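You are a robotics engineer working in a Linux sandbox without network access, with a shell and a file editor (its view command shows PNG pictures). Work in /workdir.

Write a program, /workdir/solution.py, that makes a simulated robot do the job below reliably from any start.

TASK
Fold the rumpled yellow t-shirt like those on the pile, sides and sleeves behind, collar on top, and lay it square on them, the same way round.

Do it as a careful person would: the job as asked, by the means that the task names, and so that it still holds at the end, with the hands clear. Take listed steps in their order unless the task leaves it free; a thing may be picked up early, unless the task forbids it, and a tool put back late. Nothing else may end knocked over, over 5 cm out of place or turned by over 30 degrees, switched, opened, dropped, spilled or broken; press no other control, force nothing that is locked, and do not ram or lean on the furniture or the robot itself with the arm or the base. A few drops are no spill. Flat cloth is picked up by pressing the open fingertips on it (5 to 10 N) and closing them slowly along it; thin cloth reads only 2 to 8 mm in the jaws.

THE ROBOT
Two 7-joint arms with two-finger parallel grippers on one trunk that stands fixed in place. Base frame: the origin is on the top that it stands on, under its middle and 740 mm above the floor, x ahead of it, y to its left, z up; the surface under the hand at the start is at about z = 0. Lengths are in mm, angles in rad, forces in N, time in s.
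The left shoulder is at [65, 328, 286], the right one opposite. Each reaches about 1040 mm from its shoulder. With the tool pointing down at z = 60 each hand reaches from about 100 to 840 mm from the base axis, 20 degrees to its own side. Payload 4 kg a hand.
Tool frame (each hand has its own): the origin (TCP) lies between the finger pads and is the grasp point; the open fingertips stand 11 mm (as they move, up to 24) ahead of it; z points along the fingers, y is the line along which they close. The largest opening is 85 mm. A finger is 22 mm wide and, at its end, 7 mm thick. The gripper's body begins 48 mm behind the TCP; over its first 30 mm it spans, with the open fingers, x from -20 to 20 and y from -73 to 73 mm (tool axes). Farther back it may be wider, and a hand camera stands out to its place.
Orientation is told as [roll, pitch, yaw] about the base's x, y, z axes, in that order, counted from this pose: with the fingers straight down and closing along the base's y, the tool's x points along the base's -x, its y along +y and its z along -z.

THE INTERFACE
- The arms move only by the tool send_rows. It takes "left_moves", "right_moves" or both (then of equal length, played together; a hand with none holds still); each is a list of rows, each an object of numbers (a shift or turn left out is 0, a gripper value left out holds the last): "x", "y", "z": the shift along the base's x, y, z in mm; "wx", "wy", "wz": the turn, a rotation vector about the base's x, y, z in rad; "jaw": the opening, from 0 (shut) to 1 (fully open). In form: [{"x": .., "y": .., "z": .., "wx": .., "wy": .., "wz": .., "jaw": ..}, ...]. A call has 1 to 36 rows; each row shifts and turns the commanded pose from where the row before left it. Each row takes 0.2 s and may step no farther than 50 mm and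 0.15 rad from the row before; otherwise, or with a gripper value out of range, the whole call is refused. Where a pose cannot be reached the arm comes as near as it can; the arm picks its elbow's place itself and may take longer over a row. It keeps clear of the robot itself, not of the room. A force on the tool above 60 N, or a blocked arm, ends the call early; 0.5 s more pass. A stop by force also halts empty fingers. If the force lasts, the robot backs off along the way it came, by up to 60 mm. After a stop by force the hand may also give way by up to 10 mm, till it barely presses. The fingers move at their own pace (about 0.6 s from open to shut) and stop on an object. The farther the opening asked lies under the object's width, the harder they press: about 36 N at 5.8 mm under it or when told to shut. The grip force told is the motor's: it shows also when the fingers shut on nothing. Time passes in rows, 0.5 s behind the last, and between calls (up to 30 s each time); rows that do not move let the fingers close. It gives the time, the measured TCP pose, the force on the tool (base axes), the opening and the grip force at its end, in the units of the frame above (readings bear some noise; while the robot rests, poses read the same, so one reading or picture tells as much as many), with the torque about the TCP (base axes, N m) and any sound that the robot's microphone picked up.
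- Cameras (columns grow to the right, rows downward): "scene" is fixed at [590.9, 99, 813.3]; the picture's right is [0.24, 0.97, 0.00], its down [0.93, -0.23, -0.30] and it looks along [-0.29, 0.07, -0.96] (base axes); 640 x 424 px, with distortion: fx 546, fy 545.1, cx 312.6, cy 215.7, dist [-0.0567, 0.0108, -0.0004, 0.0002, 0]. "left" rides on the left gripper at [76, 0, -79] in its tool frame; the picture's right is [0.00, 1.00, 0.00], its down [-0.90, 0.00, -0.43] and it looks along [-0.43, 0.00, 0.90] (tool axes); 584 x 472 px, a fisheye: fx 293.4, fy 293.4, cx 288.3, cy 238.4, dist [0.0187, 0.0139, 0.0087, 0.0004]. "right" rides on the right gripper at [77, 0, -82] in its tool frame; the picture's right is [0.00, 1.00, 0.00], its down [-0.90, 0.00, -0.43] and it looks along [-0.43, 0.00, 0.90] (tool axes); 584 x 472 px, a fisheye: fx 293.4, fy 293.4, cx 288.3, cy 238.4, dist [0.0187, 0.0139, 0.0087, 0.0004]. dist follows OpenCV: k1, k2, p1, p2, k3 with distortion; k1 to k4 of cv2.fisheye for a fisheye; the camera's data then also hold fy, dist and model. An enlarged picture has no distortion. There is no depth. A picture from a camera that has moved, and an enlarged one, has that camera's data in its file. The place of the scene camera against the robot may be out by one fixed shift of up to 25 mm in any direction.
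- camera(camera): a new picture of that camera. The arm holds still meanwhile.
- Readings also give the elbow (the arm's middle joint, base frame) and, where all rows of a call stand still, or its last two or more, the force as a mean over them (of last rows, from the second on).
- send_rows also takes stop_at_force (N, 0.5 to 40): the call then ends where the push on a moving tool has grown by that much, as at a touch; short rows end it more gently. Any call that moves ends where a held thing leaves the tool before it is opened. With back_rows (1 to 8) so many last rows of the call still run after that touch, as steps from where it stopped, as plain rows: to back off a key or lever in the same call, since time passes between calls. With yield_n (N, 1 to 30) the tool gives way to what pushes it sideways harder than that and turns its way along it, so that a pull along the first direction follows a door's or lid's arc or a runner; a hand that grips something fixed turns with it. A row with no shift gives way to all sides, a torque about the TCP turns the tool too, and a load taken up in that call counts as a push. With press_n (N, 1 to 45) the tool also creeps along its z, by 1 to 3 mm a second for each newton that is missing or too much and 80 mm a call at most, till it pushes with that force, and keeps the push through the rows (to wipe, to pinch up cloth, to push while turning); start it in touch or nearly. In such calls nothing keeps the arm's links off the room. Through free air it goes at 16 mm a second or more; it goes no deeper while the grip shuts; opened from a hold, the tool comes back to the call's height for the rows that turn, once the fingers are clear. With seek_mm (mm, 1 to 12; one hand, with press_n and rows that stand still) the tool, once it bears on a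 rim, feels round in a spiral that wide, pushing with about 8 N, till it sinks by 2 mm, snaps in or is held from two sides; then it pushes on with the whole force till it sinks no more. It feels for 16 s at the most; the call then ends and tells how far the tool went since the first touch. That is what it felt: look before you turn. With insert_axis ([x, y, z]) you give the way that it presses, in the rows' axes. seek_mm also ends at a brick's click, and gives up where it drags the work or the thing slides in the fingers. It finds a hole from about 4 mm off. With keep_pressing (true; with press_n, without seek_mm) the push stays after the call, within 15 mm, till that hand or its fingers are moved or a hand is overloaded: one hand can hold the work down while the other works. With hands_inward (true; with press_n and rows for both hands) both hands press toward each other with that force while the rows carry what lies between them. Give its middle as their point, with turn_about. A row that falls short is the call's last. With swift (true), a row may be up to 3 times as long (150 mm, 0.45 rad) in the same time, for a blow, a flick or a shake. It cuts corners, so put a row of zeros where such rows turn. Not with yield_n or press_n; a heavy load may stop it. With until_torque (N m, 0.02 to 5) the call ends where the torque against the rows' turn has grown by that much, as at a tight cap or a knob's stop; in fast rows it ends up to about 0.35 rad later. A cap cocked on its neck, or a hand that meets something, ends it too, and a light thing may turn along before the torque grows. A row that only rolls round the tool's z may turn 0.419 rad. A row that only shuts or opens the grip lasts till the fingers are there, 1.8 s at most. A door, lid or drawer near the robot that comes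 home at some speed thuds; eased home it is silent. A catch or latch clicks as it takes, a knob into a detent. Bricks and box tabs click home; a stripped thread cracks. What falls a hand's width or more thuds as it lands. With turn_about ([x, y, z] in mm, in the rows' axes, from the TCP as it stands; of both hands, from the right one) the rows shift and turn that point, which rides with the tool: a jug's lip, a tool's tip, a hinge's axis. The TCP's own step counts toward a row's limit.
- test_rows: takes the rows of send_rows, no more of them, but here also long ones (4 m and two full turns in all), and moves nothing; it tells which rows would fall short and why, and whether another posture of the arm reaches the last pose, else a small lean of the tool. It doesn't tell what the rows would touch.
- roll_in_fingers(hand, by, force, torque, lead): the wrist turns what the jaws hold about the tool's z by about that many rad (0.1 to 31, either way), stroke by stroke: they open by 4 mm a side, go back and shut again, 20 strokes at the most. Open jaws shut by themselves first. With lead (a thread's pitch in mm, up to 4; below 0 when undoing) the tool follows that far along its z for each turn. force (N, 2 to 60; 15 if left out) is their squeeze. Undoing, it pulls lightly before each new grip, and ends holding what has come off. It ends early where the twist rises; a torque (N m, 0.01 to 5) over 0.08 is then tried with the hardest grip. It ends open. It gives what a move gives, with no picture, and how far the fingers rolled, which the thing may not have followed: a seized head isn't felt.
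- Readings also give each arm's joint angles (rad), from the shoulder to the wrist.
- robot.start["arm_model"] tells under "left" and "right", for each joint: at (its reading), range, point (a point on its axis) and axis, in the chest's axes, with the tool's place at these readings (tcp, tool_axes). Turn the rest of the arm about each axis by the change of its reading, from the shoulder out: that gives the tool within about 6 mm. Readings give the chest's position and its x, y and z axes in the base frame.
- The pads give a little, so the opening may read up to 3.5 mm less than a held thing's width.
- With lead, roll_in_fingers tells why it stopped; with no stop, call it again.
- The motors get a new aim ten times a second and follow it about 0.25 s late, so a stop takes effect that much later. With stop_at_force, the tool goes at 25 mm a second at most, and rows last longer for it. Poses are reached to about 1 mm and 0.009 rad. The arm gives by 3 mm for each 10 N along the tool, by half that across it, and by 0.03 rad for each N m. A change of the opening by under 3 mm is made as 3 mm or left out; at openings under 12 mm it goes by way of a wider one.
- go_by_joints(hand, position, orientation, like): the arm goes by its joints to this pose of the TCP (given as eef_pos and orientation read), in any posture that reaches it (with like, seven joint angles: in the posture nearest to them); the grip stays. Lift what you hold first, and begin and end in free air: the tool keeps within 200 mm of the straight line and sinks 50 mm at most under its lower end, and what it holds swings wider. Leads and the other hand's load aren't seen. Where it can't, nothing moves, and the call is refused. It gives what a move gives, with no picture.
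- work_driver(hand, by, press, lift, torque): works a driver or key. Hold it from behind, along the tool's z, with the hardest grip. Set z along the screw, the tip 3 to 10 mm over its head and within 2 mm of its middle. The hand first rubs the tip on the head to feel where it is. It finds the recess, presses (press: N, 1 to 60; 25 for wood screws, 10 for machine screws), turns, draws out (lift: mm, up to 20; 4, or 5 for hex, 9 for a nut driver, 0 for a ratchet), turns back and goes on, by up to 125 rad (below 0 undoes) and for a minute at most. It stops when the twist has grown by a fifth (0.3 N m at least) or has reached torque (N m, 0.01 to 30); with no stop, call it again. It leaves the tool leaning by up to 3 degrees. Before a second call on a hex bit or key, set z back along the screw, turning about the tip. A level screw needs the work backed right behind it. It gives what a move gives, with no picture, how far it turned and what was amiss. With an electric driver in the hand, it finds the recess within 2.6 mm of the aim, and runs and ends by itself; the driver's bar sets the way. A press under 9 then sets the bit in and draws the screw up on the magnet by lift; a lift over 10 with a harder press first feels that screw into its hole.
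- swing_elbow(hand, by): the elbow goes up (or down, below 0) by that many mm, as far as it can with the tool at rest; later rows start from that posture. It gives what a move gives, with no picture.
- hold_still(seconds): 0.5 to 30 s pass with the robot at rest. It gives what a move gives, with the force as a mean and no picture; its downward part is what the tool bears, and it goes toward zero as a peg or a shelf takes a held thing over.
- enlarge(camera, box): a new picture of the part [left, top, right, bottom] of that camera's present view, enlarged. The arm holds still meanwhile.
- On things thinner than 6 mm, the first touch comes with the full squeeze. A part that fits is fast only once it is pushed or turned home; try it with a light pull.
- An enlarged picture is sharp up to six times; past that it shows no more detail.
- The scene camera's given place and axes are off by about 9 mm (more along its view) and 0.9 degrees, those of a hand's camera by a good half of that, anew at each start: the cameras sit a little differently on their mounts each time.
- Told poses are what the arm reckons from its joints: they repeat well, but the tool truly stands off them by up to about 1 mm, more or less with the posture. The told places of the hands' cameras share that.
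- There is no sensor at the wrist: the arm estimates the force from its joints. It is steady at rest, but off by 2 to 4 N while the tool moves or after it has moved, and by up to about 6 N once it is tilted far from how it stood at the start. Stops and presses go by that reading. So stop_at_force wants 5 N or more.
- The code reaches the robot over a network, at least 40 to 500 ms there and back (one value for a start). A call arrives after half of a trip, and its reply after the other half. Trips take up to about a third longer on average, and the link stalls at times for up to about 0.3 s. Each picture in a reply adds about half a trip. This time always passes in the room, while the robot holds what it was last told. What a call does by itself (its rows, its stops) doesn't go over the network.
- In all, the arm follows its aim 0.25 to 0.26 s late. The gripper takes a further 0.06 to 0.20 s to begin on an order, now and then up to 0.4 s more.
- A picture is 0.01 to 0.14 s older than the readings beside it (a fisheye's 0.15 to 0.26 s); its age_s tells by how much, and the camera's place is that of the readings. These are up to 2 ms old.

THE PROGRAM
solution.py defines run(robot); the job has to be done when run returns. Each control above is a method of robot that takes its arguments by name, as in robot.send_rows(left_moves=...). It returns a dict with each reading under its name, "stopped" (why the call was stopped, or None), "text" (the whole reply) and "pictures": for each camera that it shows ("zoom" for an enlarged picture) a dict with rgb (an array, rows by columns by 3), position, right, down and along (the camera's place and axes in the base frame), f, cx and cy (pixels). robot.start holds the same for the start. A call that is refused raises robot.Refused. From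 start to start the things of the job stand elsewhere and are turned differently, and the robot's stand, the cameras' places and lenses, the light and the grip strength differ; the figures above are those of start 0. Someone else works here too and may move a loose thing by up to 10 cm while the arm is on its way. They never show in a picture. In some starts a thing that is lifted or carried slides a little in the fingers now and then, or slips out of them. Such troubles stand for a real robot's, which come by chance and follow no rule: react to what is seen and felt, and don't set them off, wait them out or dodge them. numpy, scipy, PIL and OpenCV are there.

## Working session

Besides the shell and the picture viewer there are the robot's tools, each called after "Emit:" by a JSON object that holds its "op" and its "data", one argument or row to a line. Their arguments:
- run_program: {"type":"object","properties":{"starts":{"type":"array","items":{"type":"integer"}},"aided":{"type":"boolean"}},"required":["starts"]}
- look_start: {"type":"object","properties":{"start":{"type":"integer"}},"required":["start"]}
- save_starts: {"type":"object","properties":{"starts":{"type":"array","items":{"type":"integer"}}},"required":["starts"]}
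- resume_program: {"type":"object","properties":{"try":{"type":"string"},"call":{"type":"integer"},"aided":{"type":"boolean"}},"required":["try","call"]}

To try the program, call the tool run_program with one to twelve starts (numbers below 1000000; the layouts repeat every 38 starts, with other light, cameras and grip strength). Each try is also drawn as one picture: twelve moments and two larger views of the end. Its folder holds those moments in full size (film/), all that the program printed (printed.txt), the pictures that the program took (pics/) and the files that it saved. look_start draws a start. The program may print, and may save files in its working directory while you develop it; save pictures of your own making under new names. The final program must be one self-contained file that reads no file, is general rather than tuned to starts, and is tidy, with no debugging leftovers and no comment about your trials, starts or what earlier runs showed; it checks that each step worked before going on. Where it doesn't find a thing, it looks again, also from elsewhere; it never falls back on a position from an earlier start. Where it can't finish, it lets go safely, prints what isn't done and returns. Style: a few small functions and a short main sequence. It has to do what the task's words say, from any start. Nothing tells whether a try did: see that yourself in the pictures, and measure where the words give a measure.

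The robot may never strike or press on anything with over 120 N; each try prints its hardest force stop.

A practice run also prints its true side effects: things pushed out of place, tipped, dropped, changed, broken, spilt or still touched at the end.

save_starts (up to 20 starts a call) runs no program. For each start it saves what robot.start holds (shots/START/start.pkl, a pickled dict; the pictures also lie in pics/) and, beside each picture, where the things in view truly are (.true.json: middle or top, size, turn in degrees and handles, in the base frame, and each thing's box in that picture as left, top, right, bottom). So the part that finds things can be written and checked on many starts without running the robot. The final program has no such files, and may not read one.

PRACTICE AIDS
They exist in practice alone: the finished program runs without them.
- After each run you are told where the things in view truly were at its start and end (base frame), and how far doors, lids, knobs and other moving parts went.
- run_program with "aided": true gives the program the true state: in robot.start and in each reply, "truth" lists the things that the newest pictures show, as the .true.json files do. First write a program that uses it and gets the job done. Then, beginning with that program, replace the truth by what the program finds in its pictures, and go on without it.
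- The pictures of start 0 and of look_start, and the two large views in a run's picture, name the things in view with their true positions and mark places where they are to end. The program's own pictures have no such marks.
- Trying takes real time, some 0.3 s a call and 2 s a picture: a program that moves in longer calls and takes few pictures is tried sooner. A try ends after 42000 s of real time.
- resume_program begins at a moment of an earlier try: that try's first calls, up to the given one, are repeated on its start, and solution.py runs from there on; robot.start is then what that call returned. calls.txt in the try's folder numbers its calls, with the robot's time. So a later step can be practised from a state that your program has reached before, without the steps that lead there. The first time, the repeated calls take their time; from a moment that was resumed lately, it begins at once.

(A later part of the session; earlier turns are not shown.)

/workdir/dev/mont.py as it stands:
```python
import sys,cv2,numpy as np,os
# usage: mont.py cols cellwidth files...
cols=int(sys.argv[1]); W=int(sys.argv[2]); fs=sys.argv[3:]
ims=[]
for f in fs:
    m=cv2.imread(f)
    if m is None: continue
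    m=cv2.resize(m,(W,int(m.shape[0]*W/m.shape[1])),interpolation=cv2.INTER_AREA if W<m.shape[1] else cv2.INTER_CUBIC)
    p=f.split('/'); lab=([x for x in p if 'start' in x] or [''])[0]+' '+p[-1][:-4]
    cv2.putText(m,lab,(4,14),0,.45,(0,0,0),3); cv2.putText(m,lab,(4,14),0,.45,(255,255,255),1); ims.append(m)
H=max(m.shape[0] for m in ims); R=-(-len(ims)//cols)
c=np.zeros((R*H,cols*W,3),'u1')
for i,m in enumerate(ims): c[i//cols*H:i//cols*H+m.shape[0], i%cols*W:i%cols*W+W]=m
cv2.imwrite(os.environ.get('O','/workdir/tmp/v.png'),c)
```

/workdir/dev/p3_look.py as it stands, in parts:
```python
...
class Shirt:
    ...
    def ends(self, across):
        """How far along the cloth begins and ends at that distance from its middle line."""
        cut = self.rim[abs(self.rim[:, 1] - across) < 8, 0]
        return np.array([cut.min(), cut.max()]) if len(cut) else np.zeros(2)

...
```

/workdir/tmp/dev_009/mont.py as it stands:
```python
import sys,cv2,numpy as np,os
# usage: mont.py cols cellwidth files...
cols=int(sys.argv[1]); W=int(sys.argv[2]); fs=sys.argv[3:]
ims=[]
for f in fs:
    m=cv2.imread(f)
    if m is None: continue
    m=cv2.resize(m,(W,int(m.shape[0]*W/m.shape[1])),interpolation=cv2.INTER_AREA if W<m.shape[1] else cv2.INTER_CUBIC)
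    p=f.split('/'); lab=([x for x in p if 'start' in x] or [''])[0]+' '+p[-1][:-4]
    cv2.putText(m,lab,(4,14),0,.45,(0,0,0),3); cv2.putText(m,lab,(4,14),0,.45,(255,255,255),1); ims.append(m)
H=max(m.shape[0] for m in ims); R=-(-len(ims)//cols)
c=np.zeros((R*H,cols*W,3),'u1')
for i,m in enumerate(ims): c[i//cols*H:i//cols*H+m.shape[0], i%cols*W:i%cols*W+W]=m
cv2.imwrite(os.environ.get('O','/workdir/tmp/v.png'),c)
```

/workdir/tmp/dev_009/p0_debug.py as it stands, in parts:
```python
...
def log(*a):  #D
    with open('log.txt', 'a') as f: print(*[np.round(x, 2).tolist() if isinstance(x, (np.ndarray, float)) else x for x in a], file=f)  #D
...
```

View /workdir/tmp/v.png

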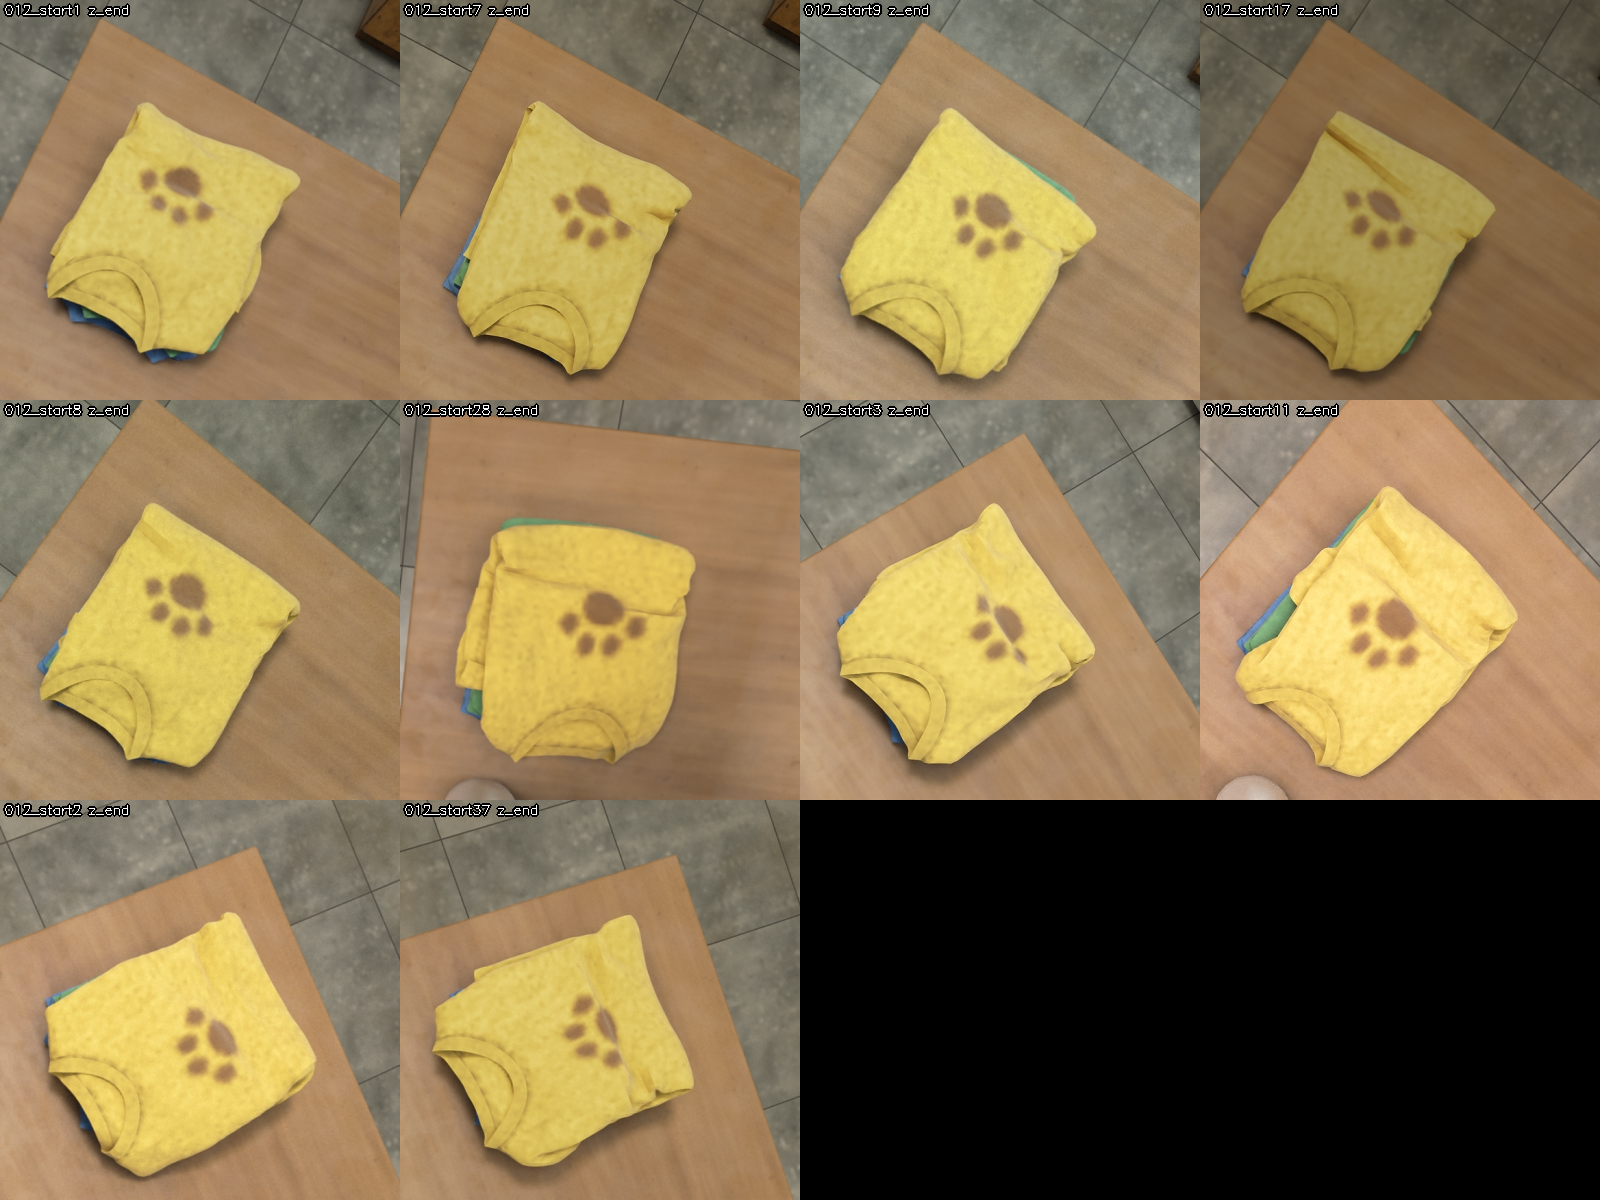

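```bash
cd /workdir/tmp; cat stage.py; python3 stage.py 012_start1 012_start7 012_start9 012_start17 012_start8
```

```text
import sys,re,numpy as np,cv2
sys.path.insert(0,'/workdir/tmp')
from pair import *
# stage.py run ... : flat, strip, packet, pile views drawn in the frames that the program used
def view(p,place,z,x0,x1,mask=None,lines=(),name=''):
    X,Y=np.meshgrid(np.arange(x1,x0,-1.5),np.arange(255,-255,-1.5) if x1-x0>400 and not lines[1:] else np.arange(150,-150,-1.5),indexing='ij')
    P=turned(np.dstack([X,Y]),place[2])+place[:2]
    im=cv2.remap(p['rgb'],*project(p,np.dstack([P,0*X+z])),cv2.INTER_CUBIC)[...,::-1].copy()
    for y in lines: im[::4,int((Y[0,0]-y)/1.5)]=(255,0,0)
    if x0<-100:
        for x in (-114,114): im[int((x1-x)/1.5),::4]=(255,0,0)
    cv2.putText(im,name,(3,12),0,.45,(0,0,0)); return np.pad(im,((0,320-im.shape[0]),(0,2),(0,0)))
rows=[]
for run in sys.argv[1:]:
    L=open(f'/workdir/runs/{run}/log.txt').read(); P=pics(run)
    fr=lambda k:np.array(eval(re.findall(r'^'+k+r' (\[.*?\])',L,re.M)[-1]))/[1,1,57.3]
    m=re.findall(r'^pile (\[.*?\]) \S+ \S+ (\S+) (\S+)',L,re.M)[-1]; pl=np.r_[eval(m[0]),np.radians(float(m[2]))]
    names=[f.split('_',1)[1][:-4] for f in sorted(__import__('os').listdir(f'/workdir/runs/{run}')) if re.match(r'd\d\d_',f)]
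    n=len([x for x in names[max(i for i,x in enumerate(names) if x=='lay_out'):] if x=='fold_side'])
    k=next(i for i in range(len(P)-2,0,-1) if (from_above(P[i][0],P[i][0]['labels'],4)==YELLOW).any() and length(P[i][0]['position']-P[-1][0]['position'])>60)
    rows.append(np.hstack([view(P[k-1-n][0],fr('flat'),3,-20,455,lines=(0,),name=run[4:]),view(P[k-1][0],fr('half'),8,-20,455,lines=(-92,92)),view(P[k][0],fr('half'),15,150,455,lines=(-92,92))[:, :],view(P[-1][0],pl,float(m[1])+18,-150,150,lines=(-94,0,94))]))
    a=rows[-1]; w=a.shape[1]; b=np.hstack([a[:,:544],np.vstack([cv2.resize(a[:204,544:746],(160,160)),cv2.resize(a[:200,746:948],(160,160))])]); rows[-1]=b
rows+=[rows[0]*0]*(len(rows)%2)
cv2.imwrite('/workdir/tmp/v.png',np.vstack([np.hstack(rows[i:i+2]) for i in range(0,len(rows),2)]))
```

View /workdir/tmp/v.png

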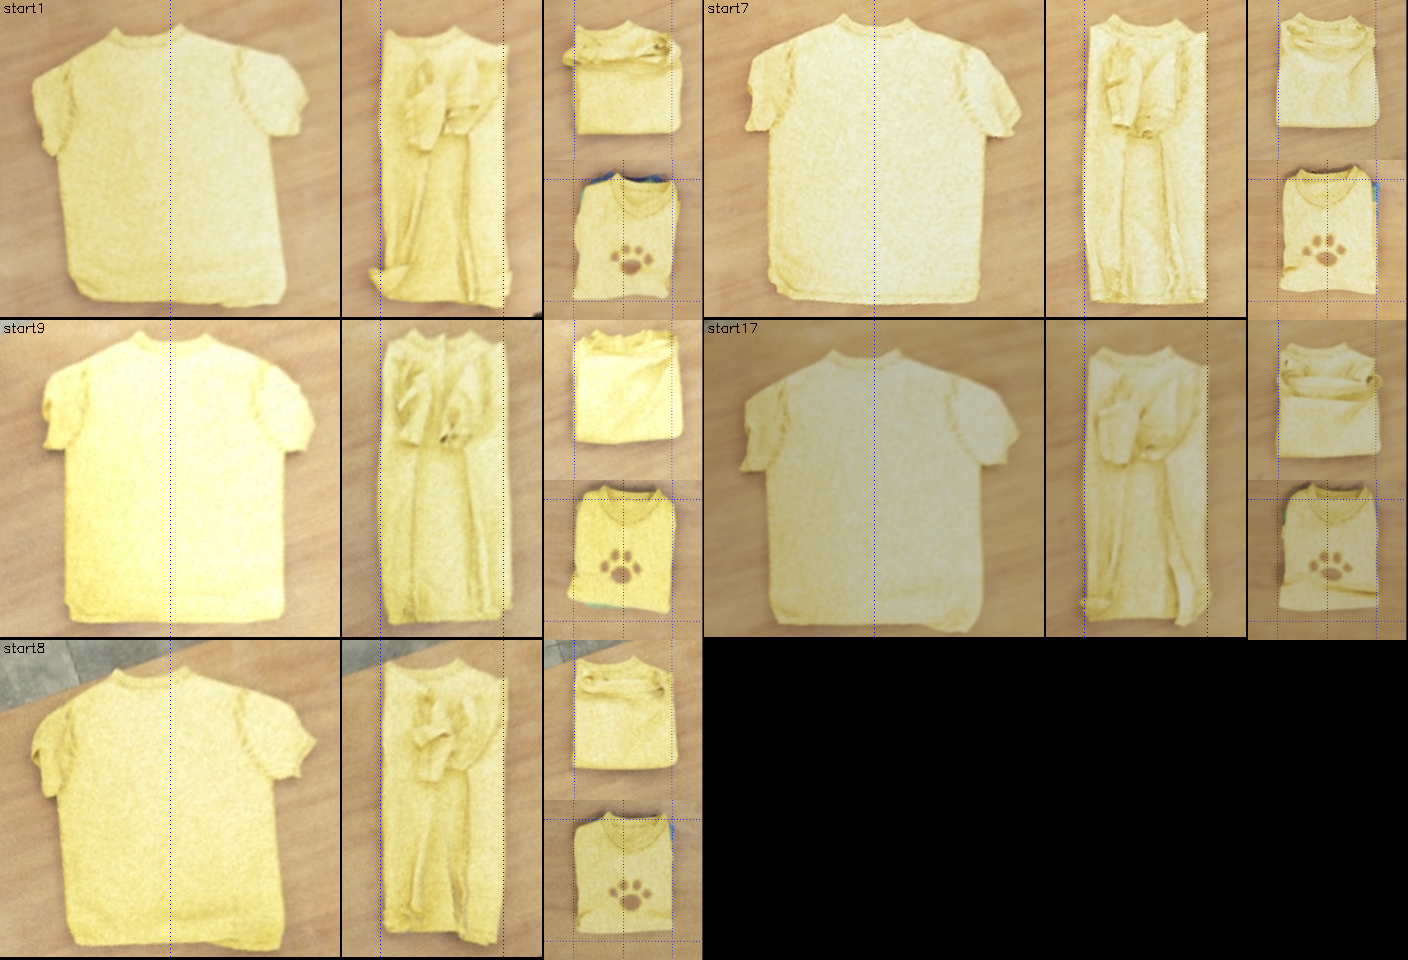

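```bash
cd /workdir; ls runs/012_start1/ | head -30; python3 dev/mont.py 6 260 $(for s in 1 17 8 7 9 3; do ls runs/012_start$s/d0[3-5]_*.png; done); grep -E "^(tips|place|track)" runs/012_start1/log.txt runs/012_start7/log.txt runs/012_start17/log.txt| cut -c1-330
```

```text
calls.txt
d01_init.png
d02_bench.png
d03_run.png
d04_open_out.png
d05_lay_out.png
d06_fold_side.png
d07_fold_side.png
d08_fold_half.png
d09_stack.png
film
film.png
log.txt
pics
printed.txt
solution.py
z_end.png
runs/012_start1/log.txt:place [209.87, 11.0, -20.23] room 0.0 total 6.54
runs/012_start1/log.txt:tips [[552.68, -144.13], [463.06, 6.26]] [[-0.14, -0.99], [-0.43, 0.9]] right left
runs/012_start1/log.txt:place [314.71, 142.23, -81.41] room 0.0 total 4.09
runs/012_start1/log.txt:track lay_out 14.28 left: [481.71, 154.92, 5.0, 2.31, -0.0, 0.0, 0.0] -> [271.2, 136.97, 8.0, 3.57, 0.11, 0.0, 0.0] right: [203.2, 168.07, 5.0, 3.88, -0.0, 0.0, 0.0] -> [174.81, -124.65, 8.0, 5.14, 0.15, -0.13, 0.0]
runs/012_start1/log.txt:track fold 0.34 left: [194.65, -124.05, 5.0, 2.82, -0.0, 0.0, 0.0] -> [223.79, -37.07, 10.0, 2.82, -0.13, -0.38, 0.0] right: [433.83, -240.11, 5.0, 2.87, -0.0, 0.0, 0.0] -> [484.61, -88.51, 10.0, 2.87, -0.13, -0.38, 0.0]
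runs/012_start1/log.txt:track fold 0.26 left: [293.1, 110.52, 5.0, 2.83, 0.0, 0.0, 0.0] -> [276.49, 59.04, 10.0, 2.83, 0.12, 0.38, 0.0] right: [561.62, 78.29, 5.0, 2.6, 0.0, 0.0, 0.0] -> [513.24, -71.71, 10.0, 2.6, 0.12, 0.38, 0.0]
runs/012_start1/log.txt:track fold 1.9 right: [206.1, -50.04, 5.0, 1.62, -0.0, 0.0, 0.0] -> [492.39, -154.05, 18.0, 1.62, -0.38, 0.14, 0.0] left: [264.06, 77.08, 5.0, 4.36, -0.0, 0.0, 0.0] -> [539.95, -23.14, 18.0, 4.36, -0.36, 0.12, 0.0]
runs/012_start1/log.txt:track stack 2.85 right: [384.46, -124.19, 5.0, 1.23, 0.0, 0.0, 0.0] -> [592.43, 253.77, 60.0, 1.61, -0.13, 0.49, 0.0] left: [436.14, 19.5, 5.0, 4.37, 0.0, 0.0, 0.0] -> [586.07, 406.34, 60.0, 4.75, -0.5, -0.01, 0.0]
runs/012_start7/log.txt:place [214.02, 10.74, -18.96] room 0.0 total 6.66
runs/012_start7/log.txt:tips [[607.16, -132.52], [476.22, -14.24]] [[0.2, -0.98], [-0.7, 0.71]] right left
runs/012_start7/log.txt:place [316.16, 130.71, -83.31] room 0.0 total 3.84
runs/012_start7/log.txt:track lay_out 1.74 left: [432.11, 145.51, 5.0, 2.45, 0.0, -0.0, 0.0] -> [274.78, 144.54, 8.0, 3.6, 0.11, 0.0, 0.0] right: [140.72, 119.32, 5.0, 4.02, 0.0, -0.0, 0.0] -> [179.74, -132.16, 8.0, 5.17, 0.13, -0.15, 0.0]
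runs/012_start7/log.txt:track fold 0.27 left: [193.83, -112.42, 5.0, 2.85, -0.0, 0.0, 0.0] -> [214.64, -43.94, 10.0, 2.85, -0.12, -0.38, 0.0] right: [422.52, -244.17, 5.0, 2.86, -0.0, 0.0, 0.0] -> [477.96, -61.72, 10.0, 2.86, -0.12, -0.38, 0.0]
runs/012_start7/log.txt:track fold 0.03 left: [280.41, 122.26, 5.0, 2.85, 0.0, 0.0, 0.0] -> [260.57, 55.65, 10.0, 2.85, 0.11, 0.38, 0.0] right: [578.82, 61.86, 5.0, 2.64, 0.0, 0.0, 0.0] -> [543.4, -57.07, 10.0, 2.64, 0.11, 0.38, 0.0]
runs/012_start7/log.txt:track fold 1.92 right: [213.36, -57.95, 5.0, 1.67, -0.0, 0.0, 0.0] -> [532.73, -157.17, 18.0, 1.67, -0.38, 0.12, 0.0] left: [256.41, 74.07, 5.0, 4.41, -0.0, 0.0, 0.0] -> [573.93, -24.58, 18.0, 4.41, -0.28, 0.05, 0.0]
runs/012_start7/log.txt:track stack 2.81 right: [406.08, -119.47, 5.0, 1.27, 0.0, 0.0, 0.0] -> [592.28, 256.28, 56.0, 1.59, -0.13, 0.51, 0.0] left: [448.5, 15.62, 5.0, 4.41, 0.0, 0.0, 0.0] -> [589.21, 397.84, 56.0, 4.73, -0.5, -0.0, 0.0]
runs/012_start17/log.txt:place [209.68, 9.32, -18.98] room 0.0 total 6.58
runs/012_start17/log.txt:tips [[475.68, -137.43], [440.84, 31.54]] [[-0.44, -0.9], [-0.05, 1.0]] right left
runs/012_start17/log.txt:place [323.09, 140.55, -81.84] room 0.0 total 4.25
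runs/012_start17/log.txt:track lay_out 13.61 left: [490.9, 152.4, 5.0, 2.33, -0.0, 0.0, 0.0] -> [267.06, 133.09, 8.0, 3.6, 0.12, -0.0, 0.0] right: [219.61, 159.57, 5.0, 3.9, -0.0, 0.0, 0.0] -> [178.78, -123.55, 8.0, 5.17, 0.15, -0.13, 0.0]
runs/012_start17/log.txt:track fold 0.24 left: [198.93, -121.61, 5.0, 2.86, -0.0, 0.0, 0.0] -> [219.04, -52.11, 10.0, 2.86, -0.11, -0.38, 0.0] right: [428.97, -244.39, 5.0, 2.84, -0.0, 0.0, 0.0] -> [479.11, -71.16, 10.0, 2.84, -0.11, -0.38, 0.0]
runs/012_start17/log.txt:track fold 0.09 left: [275.84, 118.32, 5.0, 2.85, 0.0, 0.0, 0.0] -> [258.81, 61.82, 10.0, 2.85, 0.12, 0.38, 0.0] right: [557.62, 70.7, 5.0, 2.66, 0.0, 0.0, 0.0] -> [519.96, -54.24, 10.0, 2.66, 0.12, 0.38, 0.0]
runs/012_start17/log.txt:track fold 1.87 right: [210.4, -56.52, 5.0, 1.65, -0.0, 0.0, 0.0] -> [490.78, -149.53, 18.0, 1.65, -0.38, 0.13, 0.0] left: [259.31, 74.22, 5.0, 4.39, -0.0, 0.0, 0.0] -> [534.7, -17.13, 18.0, 4.39, -0.38, 0.13, 0.0]
runs/012_start17/log.txt:track stack 2.73 right: [387.01, -116.71, 5.0, 1.27, 0.0, 0.0, 0.0] -> [537.87, 306.4, 56.0, 1.59, -0.19, 0.53, 0.0] left: [428.44, 18.57, 5.0, 4.42, 0.0, 0.0, 0.0] -> [534.92, 447.86, 56.0, 4.73, -0.6, -0.01, 0.0]
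```

View /workdir/tmp/v.png

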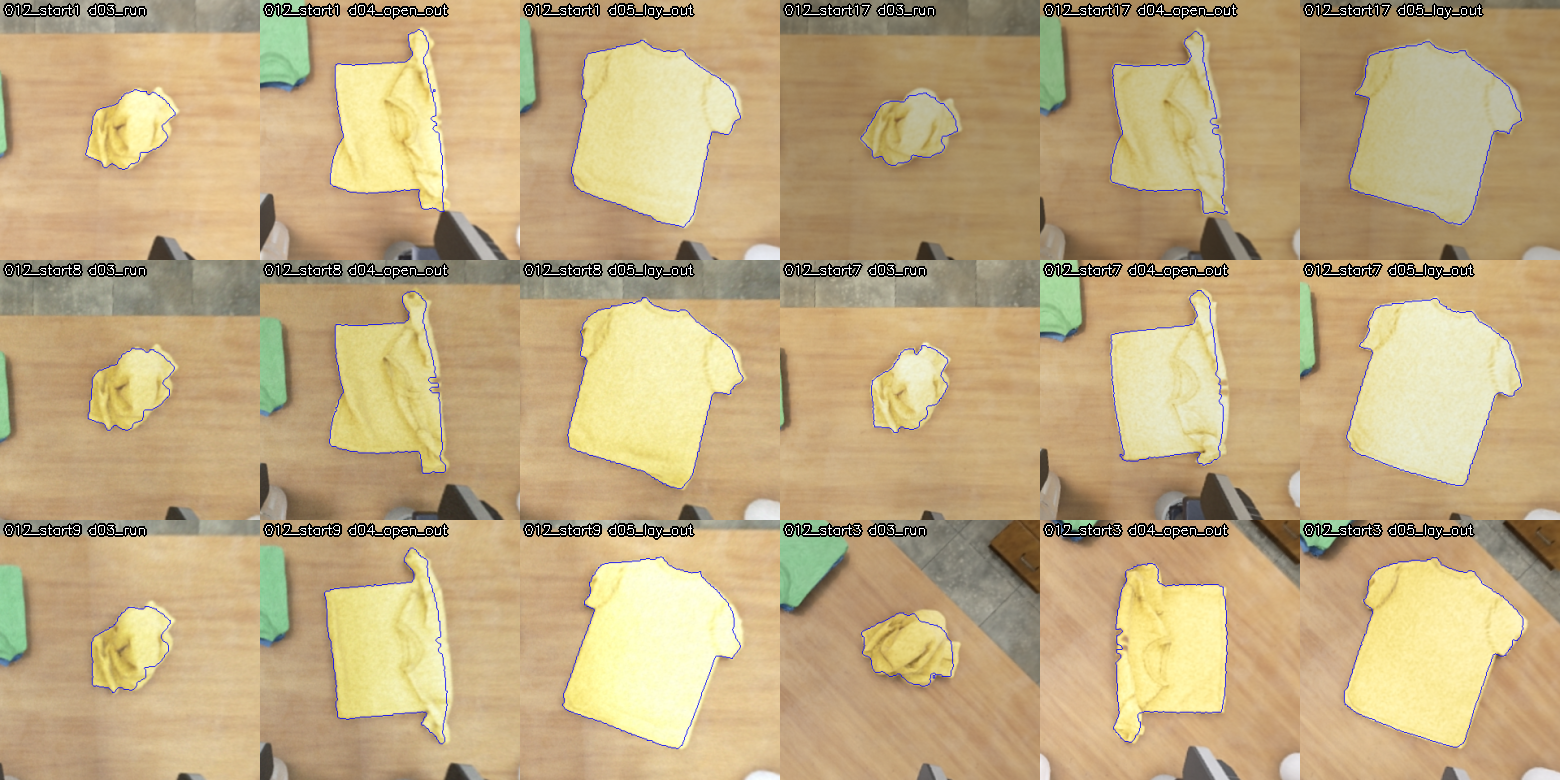

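```bash
cd /workdir; ls runs/012_start3/film; python3 -c "
import cv2,numpy as np
ims=[cv2.imread(f'runs/012_start{s}/film.png') for s in (7,3,37,8)]
print(ims[0].shape)
h=ims[0].shape[0]
cv2.imwrite('tmp/v.png',np.vstack([cv2.resize(i[int(h*0.6):],None,fx=0.75,fy=0.75) for i in ims[:3]]))
"; grep -A12 "^track stack" runs/012_start7/log.txt | cut -c1-250
```

```text
00_0s.png
01_23s.png
02_44s.png
03_69s.png
04_86s.png
05_109s.png
06_137s.png
07_170s.png
08_206s.png
09_259s.png
10_304s.png
11_346s.png
(1000, 1280, 3)
track stack 2.81 right: [406.08, -119.47, 5.0, 1.27, 0.0, 0.0, 0.0] -> [592.28, 256.28, 56.0, 1.59, -0.13, 0.51, 0.0] left: [448.5, 15.62, 5.0, 4.41, 0.0, 0.0, 0.0] -> [589.21, 397.84, 56.0, 4.73, -0.5, -0.0, 0.0]
  travel[29] t=274.9 r=2015 l:[448, 15, 128] F[-1, 0, -1] w64.5 q-0.4,-2.2 r:[406, -120, 128] F[-1, -2, -2] w64.0 q-0.1,-2.5
  pinch[3] t=276.4 r=2028 l:[448, 15, 30] F[-1, 0, 0] w64.5 q-0.3,-2.3 r:[406, -120, 29] F[-2, -2, 1] w64.0 q-0.1,-2.5
  pinch[9] t=280.4 r=2196 l:[451, 14, 32] F[2, 0, 7] w9.7 q-0.3,-2.3 r:[409, -118, 32] F[1, -1, 6] w8.8 q-0.1,-2.5
  follow[34] t=288.0 r=2502 l:[597, 399, 74] F[-4, -6, 5] w8.8 q-0.2,-1.6 r:[590, 248, 77] F[-3, 2, 5] w8.4 q-0.3,-2.1
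  let_go[6] t=291.1 r=2617 l:[613, 400, 198] F[0, 0, -1] w46.9 q-0.2,-1.6 r:[597, 223, 196] F[-2, -3, -2] w47.3 q-0.3,-2.2
  travel[29] t=297.8 r=2625 l:[268, 385, 421] F[1, 1, -1] w85.1 q-0.1,-0.0 r:[413, 26, 397] F[-2, -5, -2] w85.1 q-0.8,-0.4
   TRUE stack name=yellow t-shirt centre=[540.0, 329.0, 56.0] corners=[[427.0, 240.0, 45.0], [624.0, 244.0, 61.0], [623.0, 424.0, 60.0], [416.0, 397.0, 37.0]] top_z=80.0 own_corners=[[449.0, 293.0, 50.0], [462.0, 371.0, 47.0], [519.0, 373.0, 62.0], [
end [-100.3, -94.31] [128.52, 91.7] fill 0.9
   TRUE end name=yellow t-shirt centre=[540.0, 329.0, 56.0] corners=[[427.0, 240.0, 45.0], [624.0, 244.0, 61.0], [623.0, 424.0, 60.0], [416.0, 397.0, 37.0]] top_z=80.0 own_corners=[[449.0, 293.0, 50.0], [462.0, 371.0, 47.0], [519.0, 373.0, 62.0], [54
```

View /workdir/tmp/v.png

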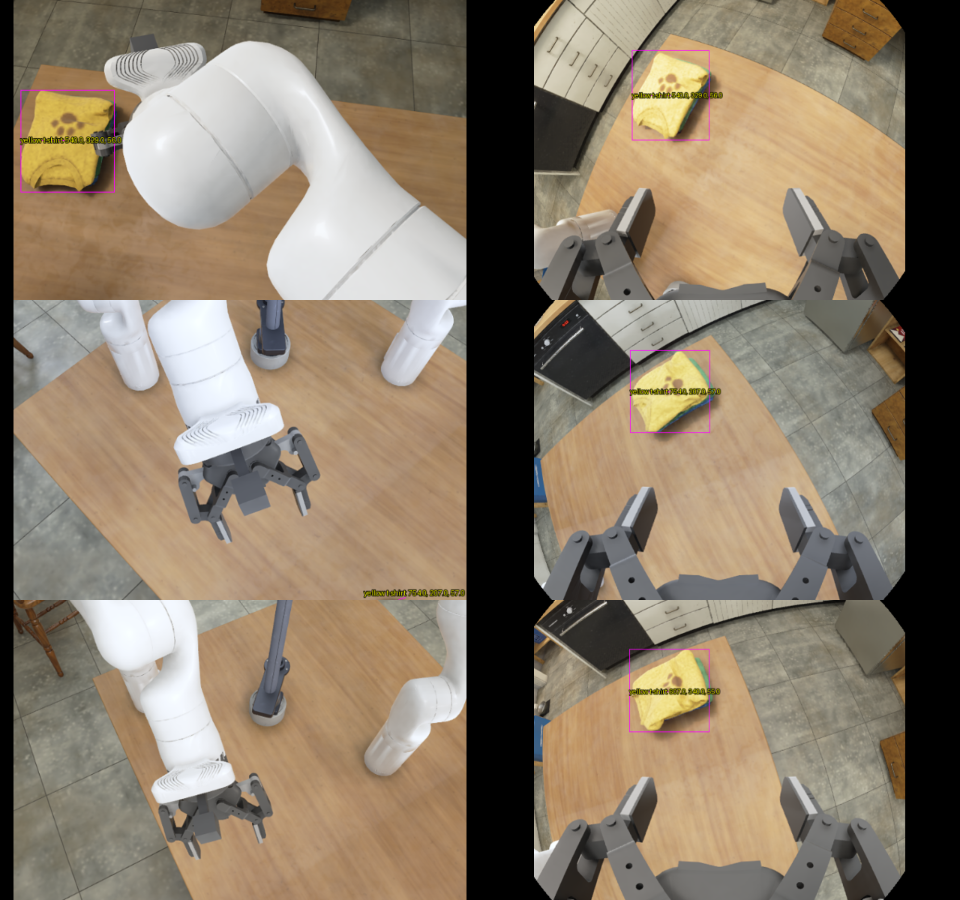

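```bash
cd /workdir; grep "TRUE end" runs/012_start7/log.txt | cut -c1-600; python3 - <<'E'
import json,glob
f=glob.glob('shots/7/pics/*scene*.true.json')[0]
print(open(f).read()[:1800].replace('\n','').replace('  ',''))
E
```

```text
   TRUE end name=yellow t-shirt centre=[540.0, 329.0, 56.0] corners=[[427.0, 240.0, 45.0], [624.0, 244.0, 61.0], [623.0, 424.0, 60.0], [416.0, 397.0, 37.0]] top_z=80.0 own_corners=[[449.0, 293.0, 50.0], [462.0, 371.0, 47.0], [519.0, 373.0, 62.0], [548.0, 321.0, 46.0]] lies_open=0.27 neck=[418.0, 320.0, 35.0]
{"time_s": 0.0, "things": [{"name": "yellow t-shirt", "centre": [540.0, -66.0, 32.0], "corners": [[612.0, -171.0, 8.0], [646.0, -88.0, 2.0], [449.0, 15.0, 3.0], [430.0, -39.0, 4.0]], "top_z": 111.0, "own_corners": [[463.0, -88.0, 1.0], [533.0, -64.0, 1.0], [609.0, -152.0, 1.0], [470.0, -3.0, 1.0]], "lies_open": 0.21, "neck": [627.0, -70.0, 5.0], "box": [257, 170, 384, 293]}, {"name": "folded green t-shirt", "centre": [537.0, 326.0, 31.0], "size": [189.0, 229.0, 21.0], "yaw": 91.0, "tilt": 0, "foot_top_z": [21.0, 42.0], "box": [15, 176, 136, 260]}, {"name": "folded blue t-shirt", "centre": [526.0, 334.0, 10.0], "size": [189.0, 229.0, 21.0], "yaw": 89.0, "tilt": 0, "foot_top_z": [-2.0, 22.0], "box": [15, 180, 139, 269]}]}
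```

```bash
cd /workdir; cat > tmp/ends.py <<'E'
import sys,re,json,glob,numpy as np,pickle
# ends.py RUN : true end state in the pile's frame
run=sys.argv[1]
PY={}
for d in sorted(glob.glob(f'/workdir/runs/{run}_start*'),key=lambda d:int(d.split('start')[1])):
    L=open(d+'/log.txt').read(); s=int(d.split('start')[1])
    m=re.findall(r'TRUE end name=yellow t-shirt centre=(\[.*?\]) corners=(\[\[.*?\]\]) top_z=(\S+) own_corners=.*? lies_open=(\S+) neck=(\[.*?\])',L)
    cfg=re.findall(r'^cfg (.*)',L,re.M)
    if not m: print(s,'no end',re.findall(r'^(?:TROUBLE|CRASH).*',L,re.M)); continue
    c,k,tz,op,n=(np.array(eval(x)) for x in m[-1])
    p=re.findall(r'^pile (\[.*?\]) \S+ \S+ (\S+) (\S+)',L,re.M)[-1]; mid=np.array(eval(p[0])); a=np.radians(float(p[2]))
    R=np.array([[np.cos(a),np.sin(a)],[-np.sin(a),np.cos(a)]])
    k2=(k[:,:2]-mid)@R.T; k2=k2[np.lexsort((k2[:,1]>0,k2[:,0]>0))]
    print(s,cfg[-1] if cfg else '','fold',k2[:2].round().astype(int).tolist(),'collar',k2[2:].round().astype(int).tolist(),'neck',((n[:2]-mid)@R.T).round(),'z',c[2],'top',tz,'open',op,'| seen',re.findall(r'^end (.*)',L,re.M)[-1])
E
python3 tmp/ends.py 012; python3 tmp/ends.py 011
```

```text
0 no end ['TROUBLE the shirt does not come to lie flat']
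1 {} fold [[-95, -85], [-97, 96]] collar [[111, -92], [100, 75]] neck [104. -36.] z 57.0 top 87.0 open 0.27 | seen [-110.22, -106.88] [123.44, 93.9] fill 0.85
2 {} fold [[-101, -87], [-109, 101]] collar [[113, -72], [86, 118]] neck [118.  33.] z 54.0 top 83.0 open 0.31 | seen [-119.72, -91.84] [117.01, 117.76] fill 0.9
3 {} fold [[-79, -93], [-87, 79]] collar [[120, -74], [115, 84]] neck [121.  15.] z 57.0 top 81.0 open 0.27 | seen [-100.98, -102.04] [123.96, 94.81] fill 0.9
7 {} fold [[-88, -96], [-85, 84]] collar [[120, -74], [112, 83]] neck [120.   3.] z 56.0 top 80.0 open 0.27 | seen [-100.3, -94.31] [128.52, 91.7] fill 0.9
8 {} fold [[-87, -94], [-93, 85]] collar [[123, -76], [96, 87]] neck [111. -23.] z 56.0 top 79.0 open 0.27 | seen [-101.27, -95.22] [119.77, 94.56] fill 0.92
9 {} fold [[-97, -84], [-64, 106]] collar [[97, -95], [119, 77]] neck [117. -12.] z 55.0 top 81.0 open 0.27 | seen [-102.67, -98.95] [129.69, 107.21] fill 0.84
11 {} fold [[-98, -87], [-100, 90]] collar [[122, -76], [109, 99]] neck [120.   3.] z 56.0 top 84.0 open 0.29 | seen [-112.99, -92.96] [124.6, 101.0] fill 0.92
13 no end ['TROUBLE the hands did not get to the cloth']
17 {} fold [[-75, -96], [-75, 87]] collar [[118, -86], [112, 74]] neck [120. -19.] z 57.0 top 83.0 open 0.26 | seen [-94.06, -96.5] [130.22, 87.85] fill 0.9
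28 {} fold [[-83, -92], [-85, 92]] collar [[121, -64], [105, 102]] neck [123.  14.] z 55.0 top 83.0 open 0.31 | seen [-104.47, -114.02] [129.37, 108.68] fill 0.85
37 {} fold [[-88, -82], [-86, 98]] collar [[124, -75], [100, 103]] neck [124.  15.] z 55.0 top 80.0 open 0.29 | seen [-102.91, -95.97] [130.04, 112.3] fill 0.86
0 {} fold [[-94, -100], [-124, 75]] collar [[90, -70], [89, 81]] neck [90. 26.] z 59.0 top 88.0 open 0.27 | seen [-134.27, -103.86] [105.04, 91.96] fill 0.83
1 {} fold [[-92, -88], [-94, 84]] collar [[115, -59], [75, 76]] neck [105.  -8.] z 61.0 top 97.0 open 0.25 | seen [-117.0, -108.0] [121.0, 86.0] fill 0.83
2 {} fold [[-99, -100], [-89, 115]] collar [[105, -101], [97, 112]] neck [83. 24.] z 54.0 top 81.0 open 0.32 | seen [-110.44, -115.55] [108.58, 126.8] fill 0.86
7 {'two': 99} fold [[-58, -81], [-100, 38]] collar [[129, -63], [45, 86]] neck [ 58. -65.] z 66.0 top 110.0 open 0.21 | seen [-115.47, -100.39] [127.01, 86.3] fill 0.67
8 {'pjaw': 0.6, 'depth': 18, 'over': 34} fold [[-79, -97], [-77, 92]] collar [[125, -103], [100, 85]] neck [124. -46.] z 55.0 top 86.0 open 0.3 | seen [-104.2, -118.71] [131.2, 97.05] fill 0.88
9 {'edge': 2.45, 'depth': 26} fold [[-83, -77], [3, -98]] collar [[11, 186], [95, 121]] neck [75. 31.] z 52.0 top 97.0 open 0.27 | seen [-106.47, -96.69] [105.66, 171.44] fill 0.69
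11 {} fold [[-89, -91], [-100, 90]] collar [[75, -117], [109, 94]] neck [112.  38.] z 55.0 top 81.0 open 0.3 | seen [-106.88, -104.15] [125.68, 110.68] fill 0.81
13 no end ['TROUBLE the shirt does not come to lie flat']
17 {'lean': 0.9, 'bow': 8, 'over': 30} fold [[-103, -98], [-94, 91]] collar [[119, -73], [132, 34]] neck [119. -20.] z 59.0 top 93.0 open 0.3 | seen [-125.93, -118.64] [128.06, 96.25] fill 0.8
18 no end ['TROUBLE a pinch missed the cloth', 'TROUBLE the shirt shows no corners', 'TROUBLE the shirt is not to be seen']
24 no end ['CRASH Traceback (most recent call last):']
28 {'tilt': 0.55} fold [[-96, -95], [-120, 75]] collar [[104, -53], [79, 101]] neck [91. 24.] z 58.0 top 86.0 open 0.26 | seen [-127.69, -97.7] [114.97, 100.02] fill 0.82
```

```bash
cd /workdir/tmp; python3 stage.py 012_start28 012_start3 012_start11 012_start2 012_start37; cd ..; tail -12 runs/012_start13/log.txt | cut -c1-420; grep -E "^(costs|place)" runs/012_start13/log.txt runs/012_start0/log.txt runs/012_start2/log.txt runs/012_start11/log.txt; grep -h -E "out of reach|stopped|short" runs/012_start*/log.txt | cut -c1-330
```

```text
packet [-1.33, -96.01] [212.16, 93.63] [[5.0, 204.0], [-0.0, 201.0], [1.0, 196.0]]
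  travel[15] t=234.7 r=2004 l:[612, 74, 344] F[1, 1, -2] w85.1 q2.1,-0.9 r:[582, -322, 386] F[2, 0, 2] w85.1 q1.1,-0.0
pile [881.19, -190.79] 182.88 223.23 36.0 92.86
carry [12.64, 60.8] -0.05 211.25 178.54
track stack 12.64 left: [394.95, 19.34, 5.0, -0.2, 0.0, 0.0, 0.0] -> [814.54, -244.81, 52.0, 0.85, 0.96, -0.16, 0.0] right: [470.03, -97.09, 5.0, 2.14, 0.0, 0.0, 0.0] -> [952.9, -237.89, 52.0, 3.19, 0.64, 0.67, 0.0]
  travel[35] t=243.8 r=2016 l:[395, 36, 141] F[0, -1, 1] w63.9 q1.6,1.6 r:[469, -97, 128] F[0, 0, 3] w64.4 q0.9,-1.0 left hand out of reach, approached as far as the arm can: row 33 (row 33: joint 1 at its end (1 is at the shoulder); short by 20.0 mm and 0.0 rad)
  travel[3] t=244.6 r=2017 l:[396, 35, 141] F[-1, 0, 1] w63.9 q1.6,1.7 r:[470, -98, 130] F[0, -1, 2] w64.4 q0.9,-1.0 left hand out of reach, approached as far as the arm can: row 1 (row 1: joint 1 at its end (1 is at the shoulder); short by 20.0 mm and 0.017 rad)
TROUBLE the hands did not get to the cloth
  let_go[4] t=246.5 r=2019 l:[396, 36, 271] F[2, -1, -1] w29.9 q1.4,1.8 r:[470, -98, 261] F[0, 0, 3] w29.2 q1.0,-1.1
  travel[31] t=253.3 r=2025 l:[391, 380, 399] F[1, -3, -1] w85.1 q1.7,0.0 r:[390, -378, 400] F[-1, 0, 1] w84.9 q1.0,0.2
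  travel[10] t=264.4 r=2035 l:[244, 180, 424] F[2, 2, -2] w85.1 q-0.2,-0.2 r:[187, -282, 429] F[2, -2, 3] w84.9 q-0.0,-0.0
   TRUE run name=yellow t-shirt centre=[370.0, -73.0, 15.0] corners=[[251.0, -18.0, 26.0], [323.0, -190.0, 3.0], [495.0, -106.0, 12.0], [395.0, 47.0, 15.0]] top_z=55.0 own_corners=[[271.0, -63.0, 36.0], [339.0, -184.0, 24.0], [403.0, -128.0, 19.0], [376.0, -46.0, 13.0]] lies_open=0.26 neck=[277.0, -120.0, 2.0]
runs/012_start13/log.txt:place [617.12, 83.6, -150.8] room 0.0 total 18.0
runs/012_start13/log.txt:costs [1.13, 0.2, 0.19, 3.77, 12.7, 12.7, 60.87]
runs/012_start13/log.txt:place [317.3, 133.89, -83.13] room 0.0 total 3.92
runs/012_start0/log.txt:place [220.68, -10.35, 15.83] room 0.0 total 8.2
runs/012_start0/log.txt:costs [1.49, 0.22, 0.19, 1.79, 4.51, 4.51, 60.01]
runs/012_start0/log.txt:place [312.23, 136.52, -83.42] room 0.0 total 3.85
runs/012_start0/log.txt:place [307.32, -136.62, 83.83] room 0.0 total 3.74
runs/012_start0/log.txt:place [393.33, -224.0, 95.18] room 0.05 total 42.77
runs/012_start0/log.txt:place [365.33, -197.44, 74.0] room 0.0 total 29.83
runs/012_start2/log.txt:place [248.08, 124.07, -40.74] room 6.77 total 18.96
runs/012_start2/log.txt:costs [4.87, 0.01, 0.02, 3.68, 3.6, 3.6, 60.09]
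runs/012_start2/log.txt:place [312.48, 106.61, -84.96] room 1.05 total 5.96
runs/012_start11/log.txt:place [146.14, -3.1, -10.92] room 2.31 total 10.35
runs/012_start11/log.txt:costs [3.28, 0.47, 0.21, 2.15, 1.93, 1.93, 60.14]
runs/012_start11/log.txt:place [294.44, 147.28, -79.23] room 0.34 total 4.6
  open_out[4] t=107.8 r=495 l:[449, 208, 400] F[1, -4, 2] w4.8 q0.3,-0.2 r:[450, -208, 401] F[1, 3, 1] w3.1 q-0.2,-0.3 stopped in row 2 (left hand): the force on the tool changed by as much as was asked; the commanded pose now lies on the row's line, as far along as the tool got
  open_out[3] t=150.0 r=1185 l:[450, 202, 399] F[0, -4, 1] w3.1 q0.0,-0.3 r:[450, -201, 400] F[1, 3, 1] w5.3 q-0.0,-0.3 stopped in row 1 (left hand): the force on the tool changed by as much as was asked; the commanded pose now lies on the row's line, as far along as the tool got
  open_out[4] t=100.1 r=423 l:[450, 219, 400] F[-1, -5, 1] w3.3 q-0.1,-0.3 r:[449, -219, 399] F[0, 5, -1] w3.3 q-0.2,-0.3 stopped in row 3 (right hand): the force on the tool changed by as much as was asked; the commanded pose now lies on the row's line, as far along as the tool got
  open_out[4] t=117.2 r=412 l:[450, 213, 401] F[0, -5, -1] w2.3 q-0.5,-0.4 r:[450, -212, 400] F[0, 2, -2] w2.7 q-0.4,-0.4 stopped in row 3 (right hand): the force on the tool changed by as much as was asked; the commanded pose now lies on the row's line, as far along as the tool got
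  open_out[4] t=97.2 r=437 l:[450, 211, 398] F[0, 0, -2] w3.2 q0.1,-0.3 r:[451, -211, 400] F[0, 2, 2] w3.2 q-0.5,-0.4 stopped in row 2 (right hand): the force on the tool changed by as much as was asked; the commanded pose now lies on the row's line, as far along as the tool got
  travel[35] t=243.8 r=2016 l:[395, 36, 141] F[0, -1, 1] w63.9 q1.6,1.6 r:[469, -97, 128] F[0, 0, 3] w64.4 q0.9,-1.0 left hand out of reach, approached as far as the arm can: row 33 (row 33: joint 1 at its end (1 is at the shoulder); short by 20.0 mm and 0.0 rad)
  travel[3] t=244.6 r=2017 l:[396, 35, 141] F[-1, 0, 1] w63.9 q1.6,1.7 r:[470, -98, 130] F[0, -1, 2] w64.4 q0.9,-1.0 left hand out of reach, approached as far as the arm can: row 1 (row 1: joint 1 at its end (1 is at the shoulder); short by 20.0 mm and 0.017 rad)
  open_out[4] t=93.5 r=375 l:[450, 226, 400] F[0, -6, -1] w4.0 q-0.1,-0.3 r:[449, -226, 400] F[0, 6, 0] w2.9 q-0.3,-0.3 stopped in row 3 (right hand): the force on the tool changed by as much as was asked; the commanded pose now lies on the row's line, as far along as the tool got
  open_out[4] t=110.0 r=408 l:[450, 215, 401] F[0, -5, -1] w2.8 q-0.3,-0.4 r:[450, -215, 400] F[2, 3, 1] w3.2 q-0.6,-0.4 stopped in row 3 (left hand): the force on the tool changed by as much as was asked; the commanded pose now lies on the row's line, as far along as the tool got
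  open_out[4] t=113.0 r=471 l:[449, 215, 400] F[0, -4, -2] w2.4 q-0.5,-0.4 r:[450, -217, 399] F[0, 2, -1] w2.4 q0.1,-0.3 stopped in row 3 (left hand): the force on the tool changed by as much as was asked; the commanded pose now lies on the row's line, as far along as the tool got
  open_out[4] t=125.3 r=465 l:[450, 224, 400] F[0, -6, -1] w3.1 q0.1,-0.2 r:[450, -225, 400] F[1, 3, 2] w2.7 q-0.5,-0.4 stopped in row 3 (left hand): the force on the tool changed by as much as was asked; the commanded pose now lies on the row's line, as far along as the tool got
  open_out[4] t=106.4 r=393 l:[450, 209, 400] F[1, -2, 0] w2.6 q0.0,-0.3 r:[450, -209, 400] F[2, 0, -2] w3.3 q-0.9,-0.6 stopped in row 2 (left hand): the force on the tool changed by as much as was asked; the commanded pose now lies on the row's line, as far along as the tool got
  open_out[4] t=106.8 r=422 l:[450, 210, 399] F[0, -2, -2] w4.0 q-0.4,-0.4 r:[450, -209, 400] F[-1, 0, 0] w3.5 q-0.1,-0.3 stopped in row 2 (right hand): the force on the tool changed by as much as was asked; the commanded pose now lies on the row's line, as far along as the tool got
  open_out[4] t=97.7 r=369 l:[449, 225, 400] F[1, -6, 1] w2.3 q-0.5,-0.4 r:[449, -224, 400] F[0, 5, -1] w3.1 q-0.2,-0.3 stopped in row 3 (left hand): the force on the tool changed by as much as was asked; the commanded pose now lies on the row's line, as far along as the tool got
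  open_out[4] t=107.2 r=401 l:[450, 247, 400] F[0, -1, 0] w2.7 q-0.4,-0.3 r:[450, -247, 400] F[-1, 4, -3] w3.6 q-0.3,-0.3 stopped in row 3 (right hand): the force on the tool changed by as much as was asked; the commanded pose now lies on the row's line, as far along as the tool got
```

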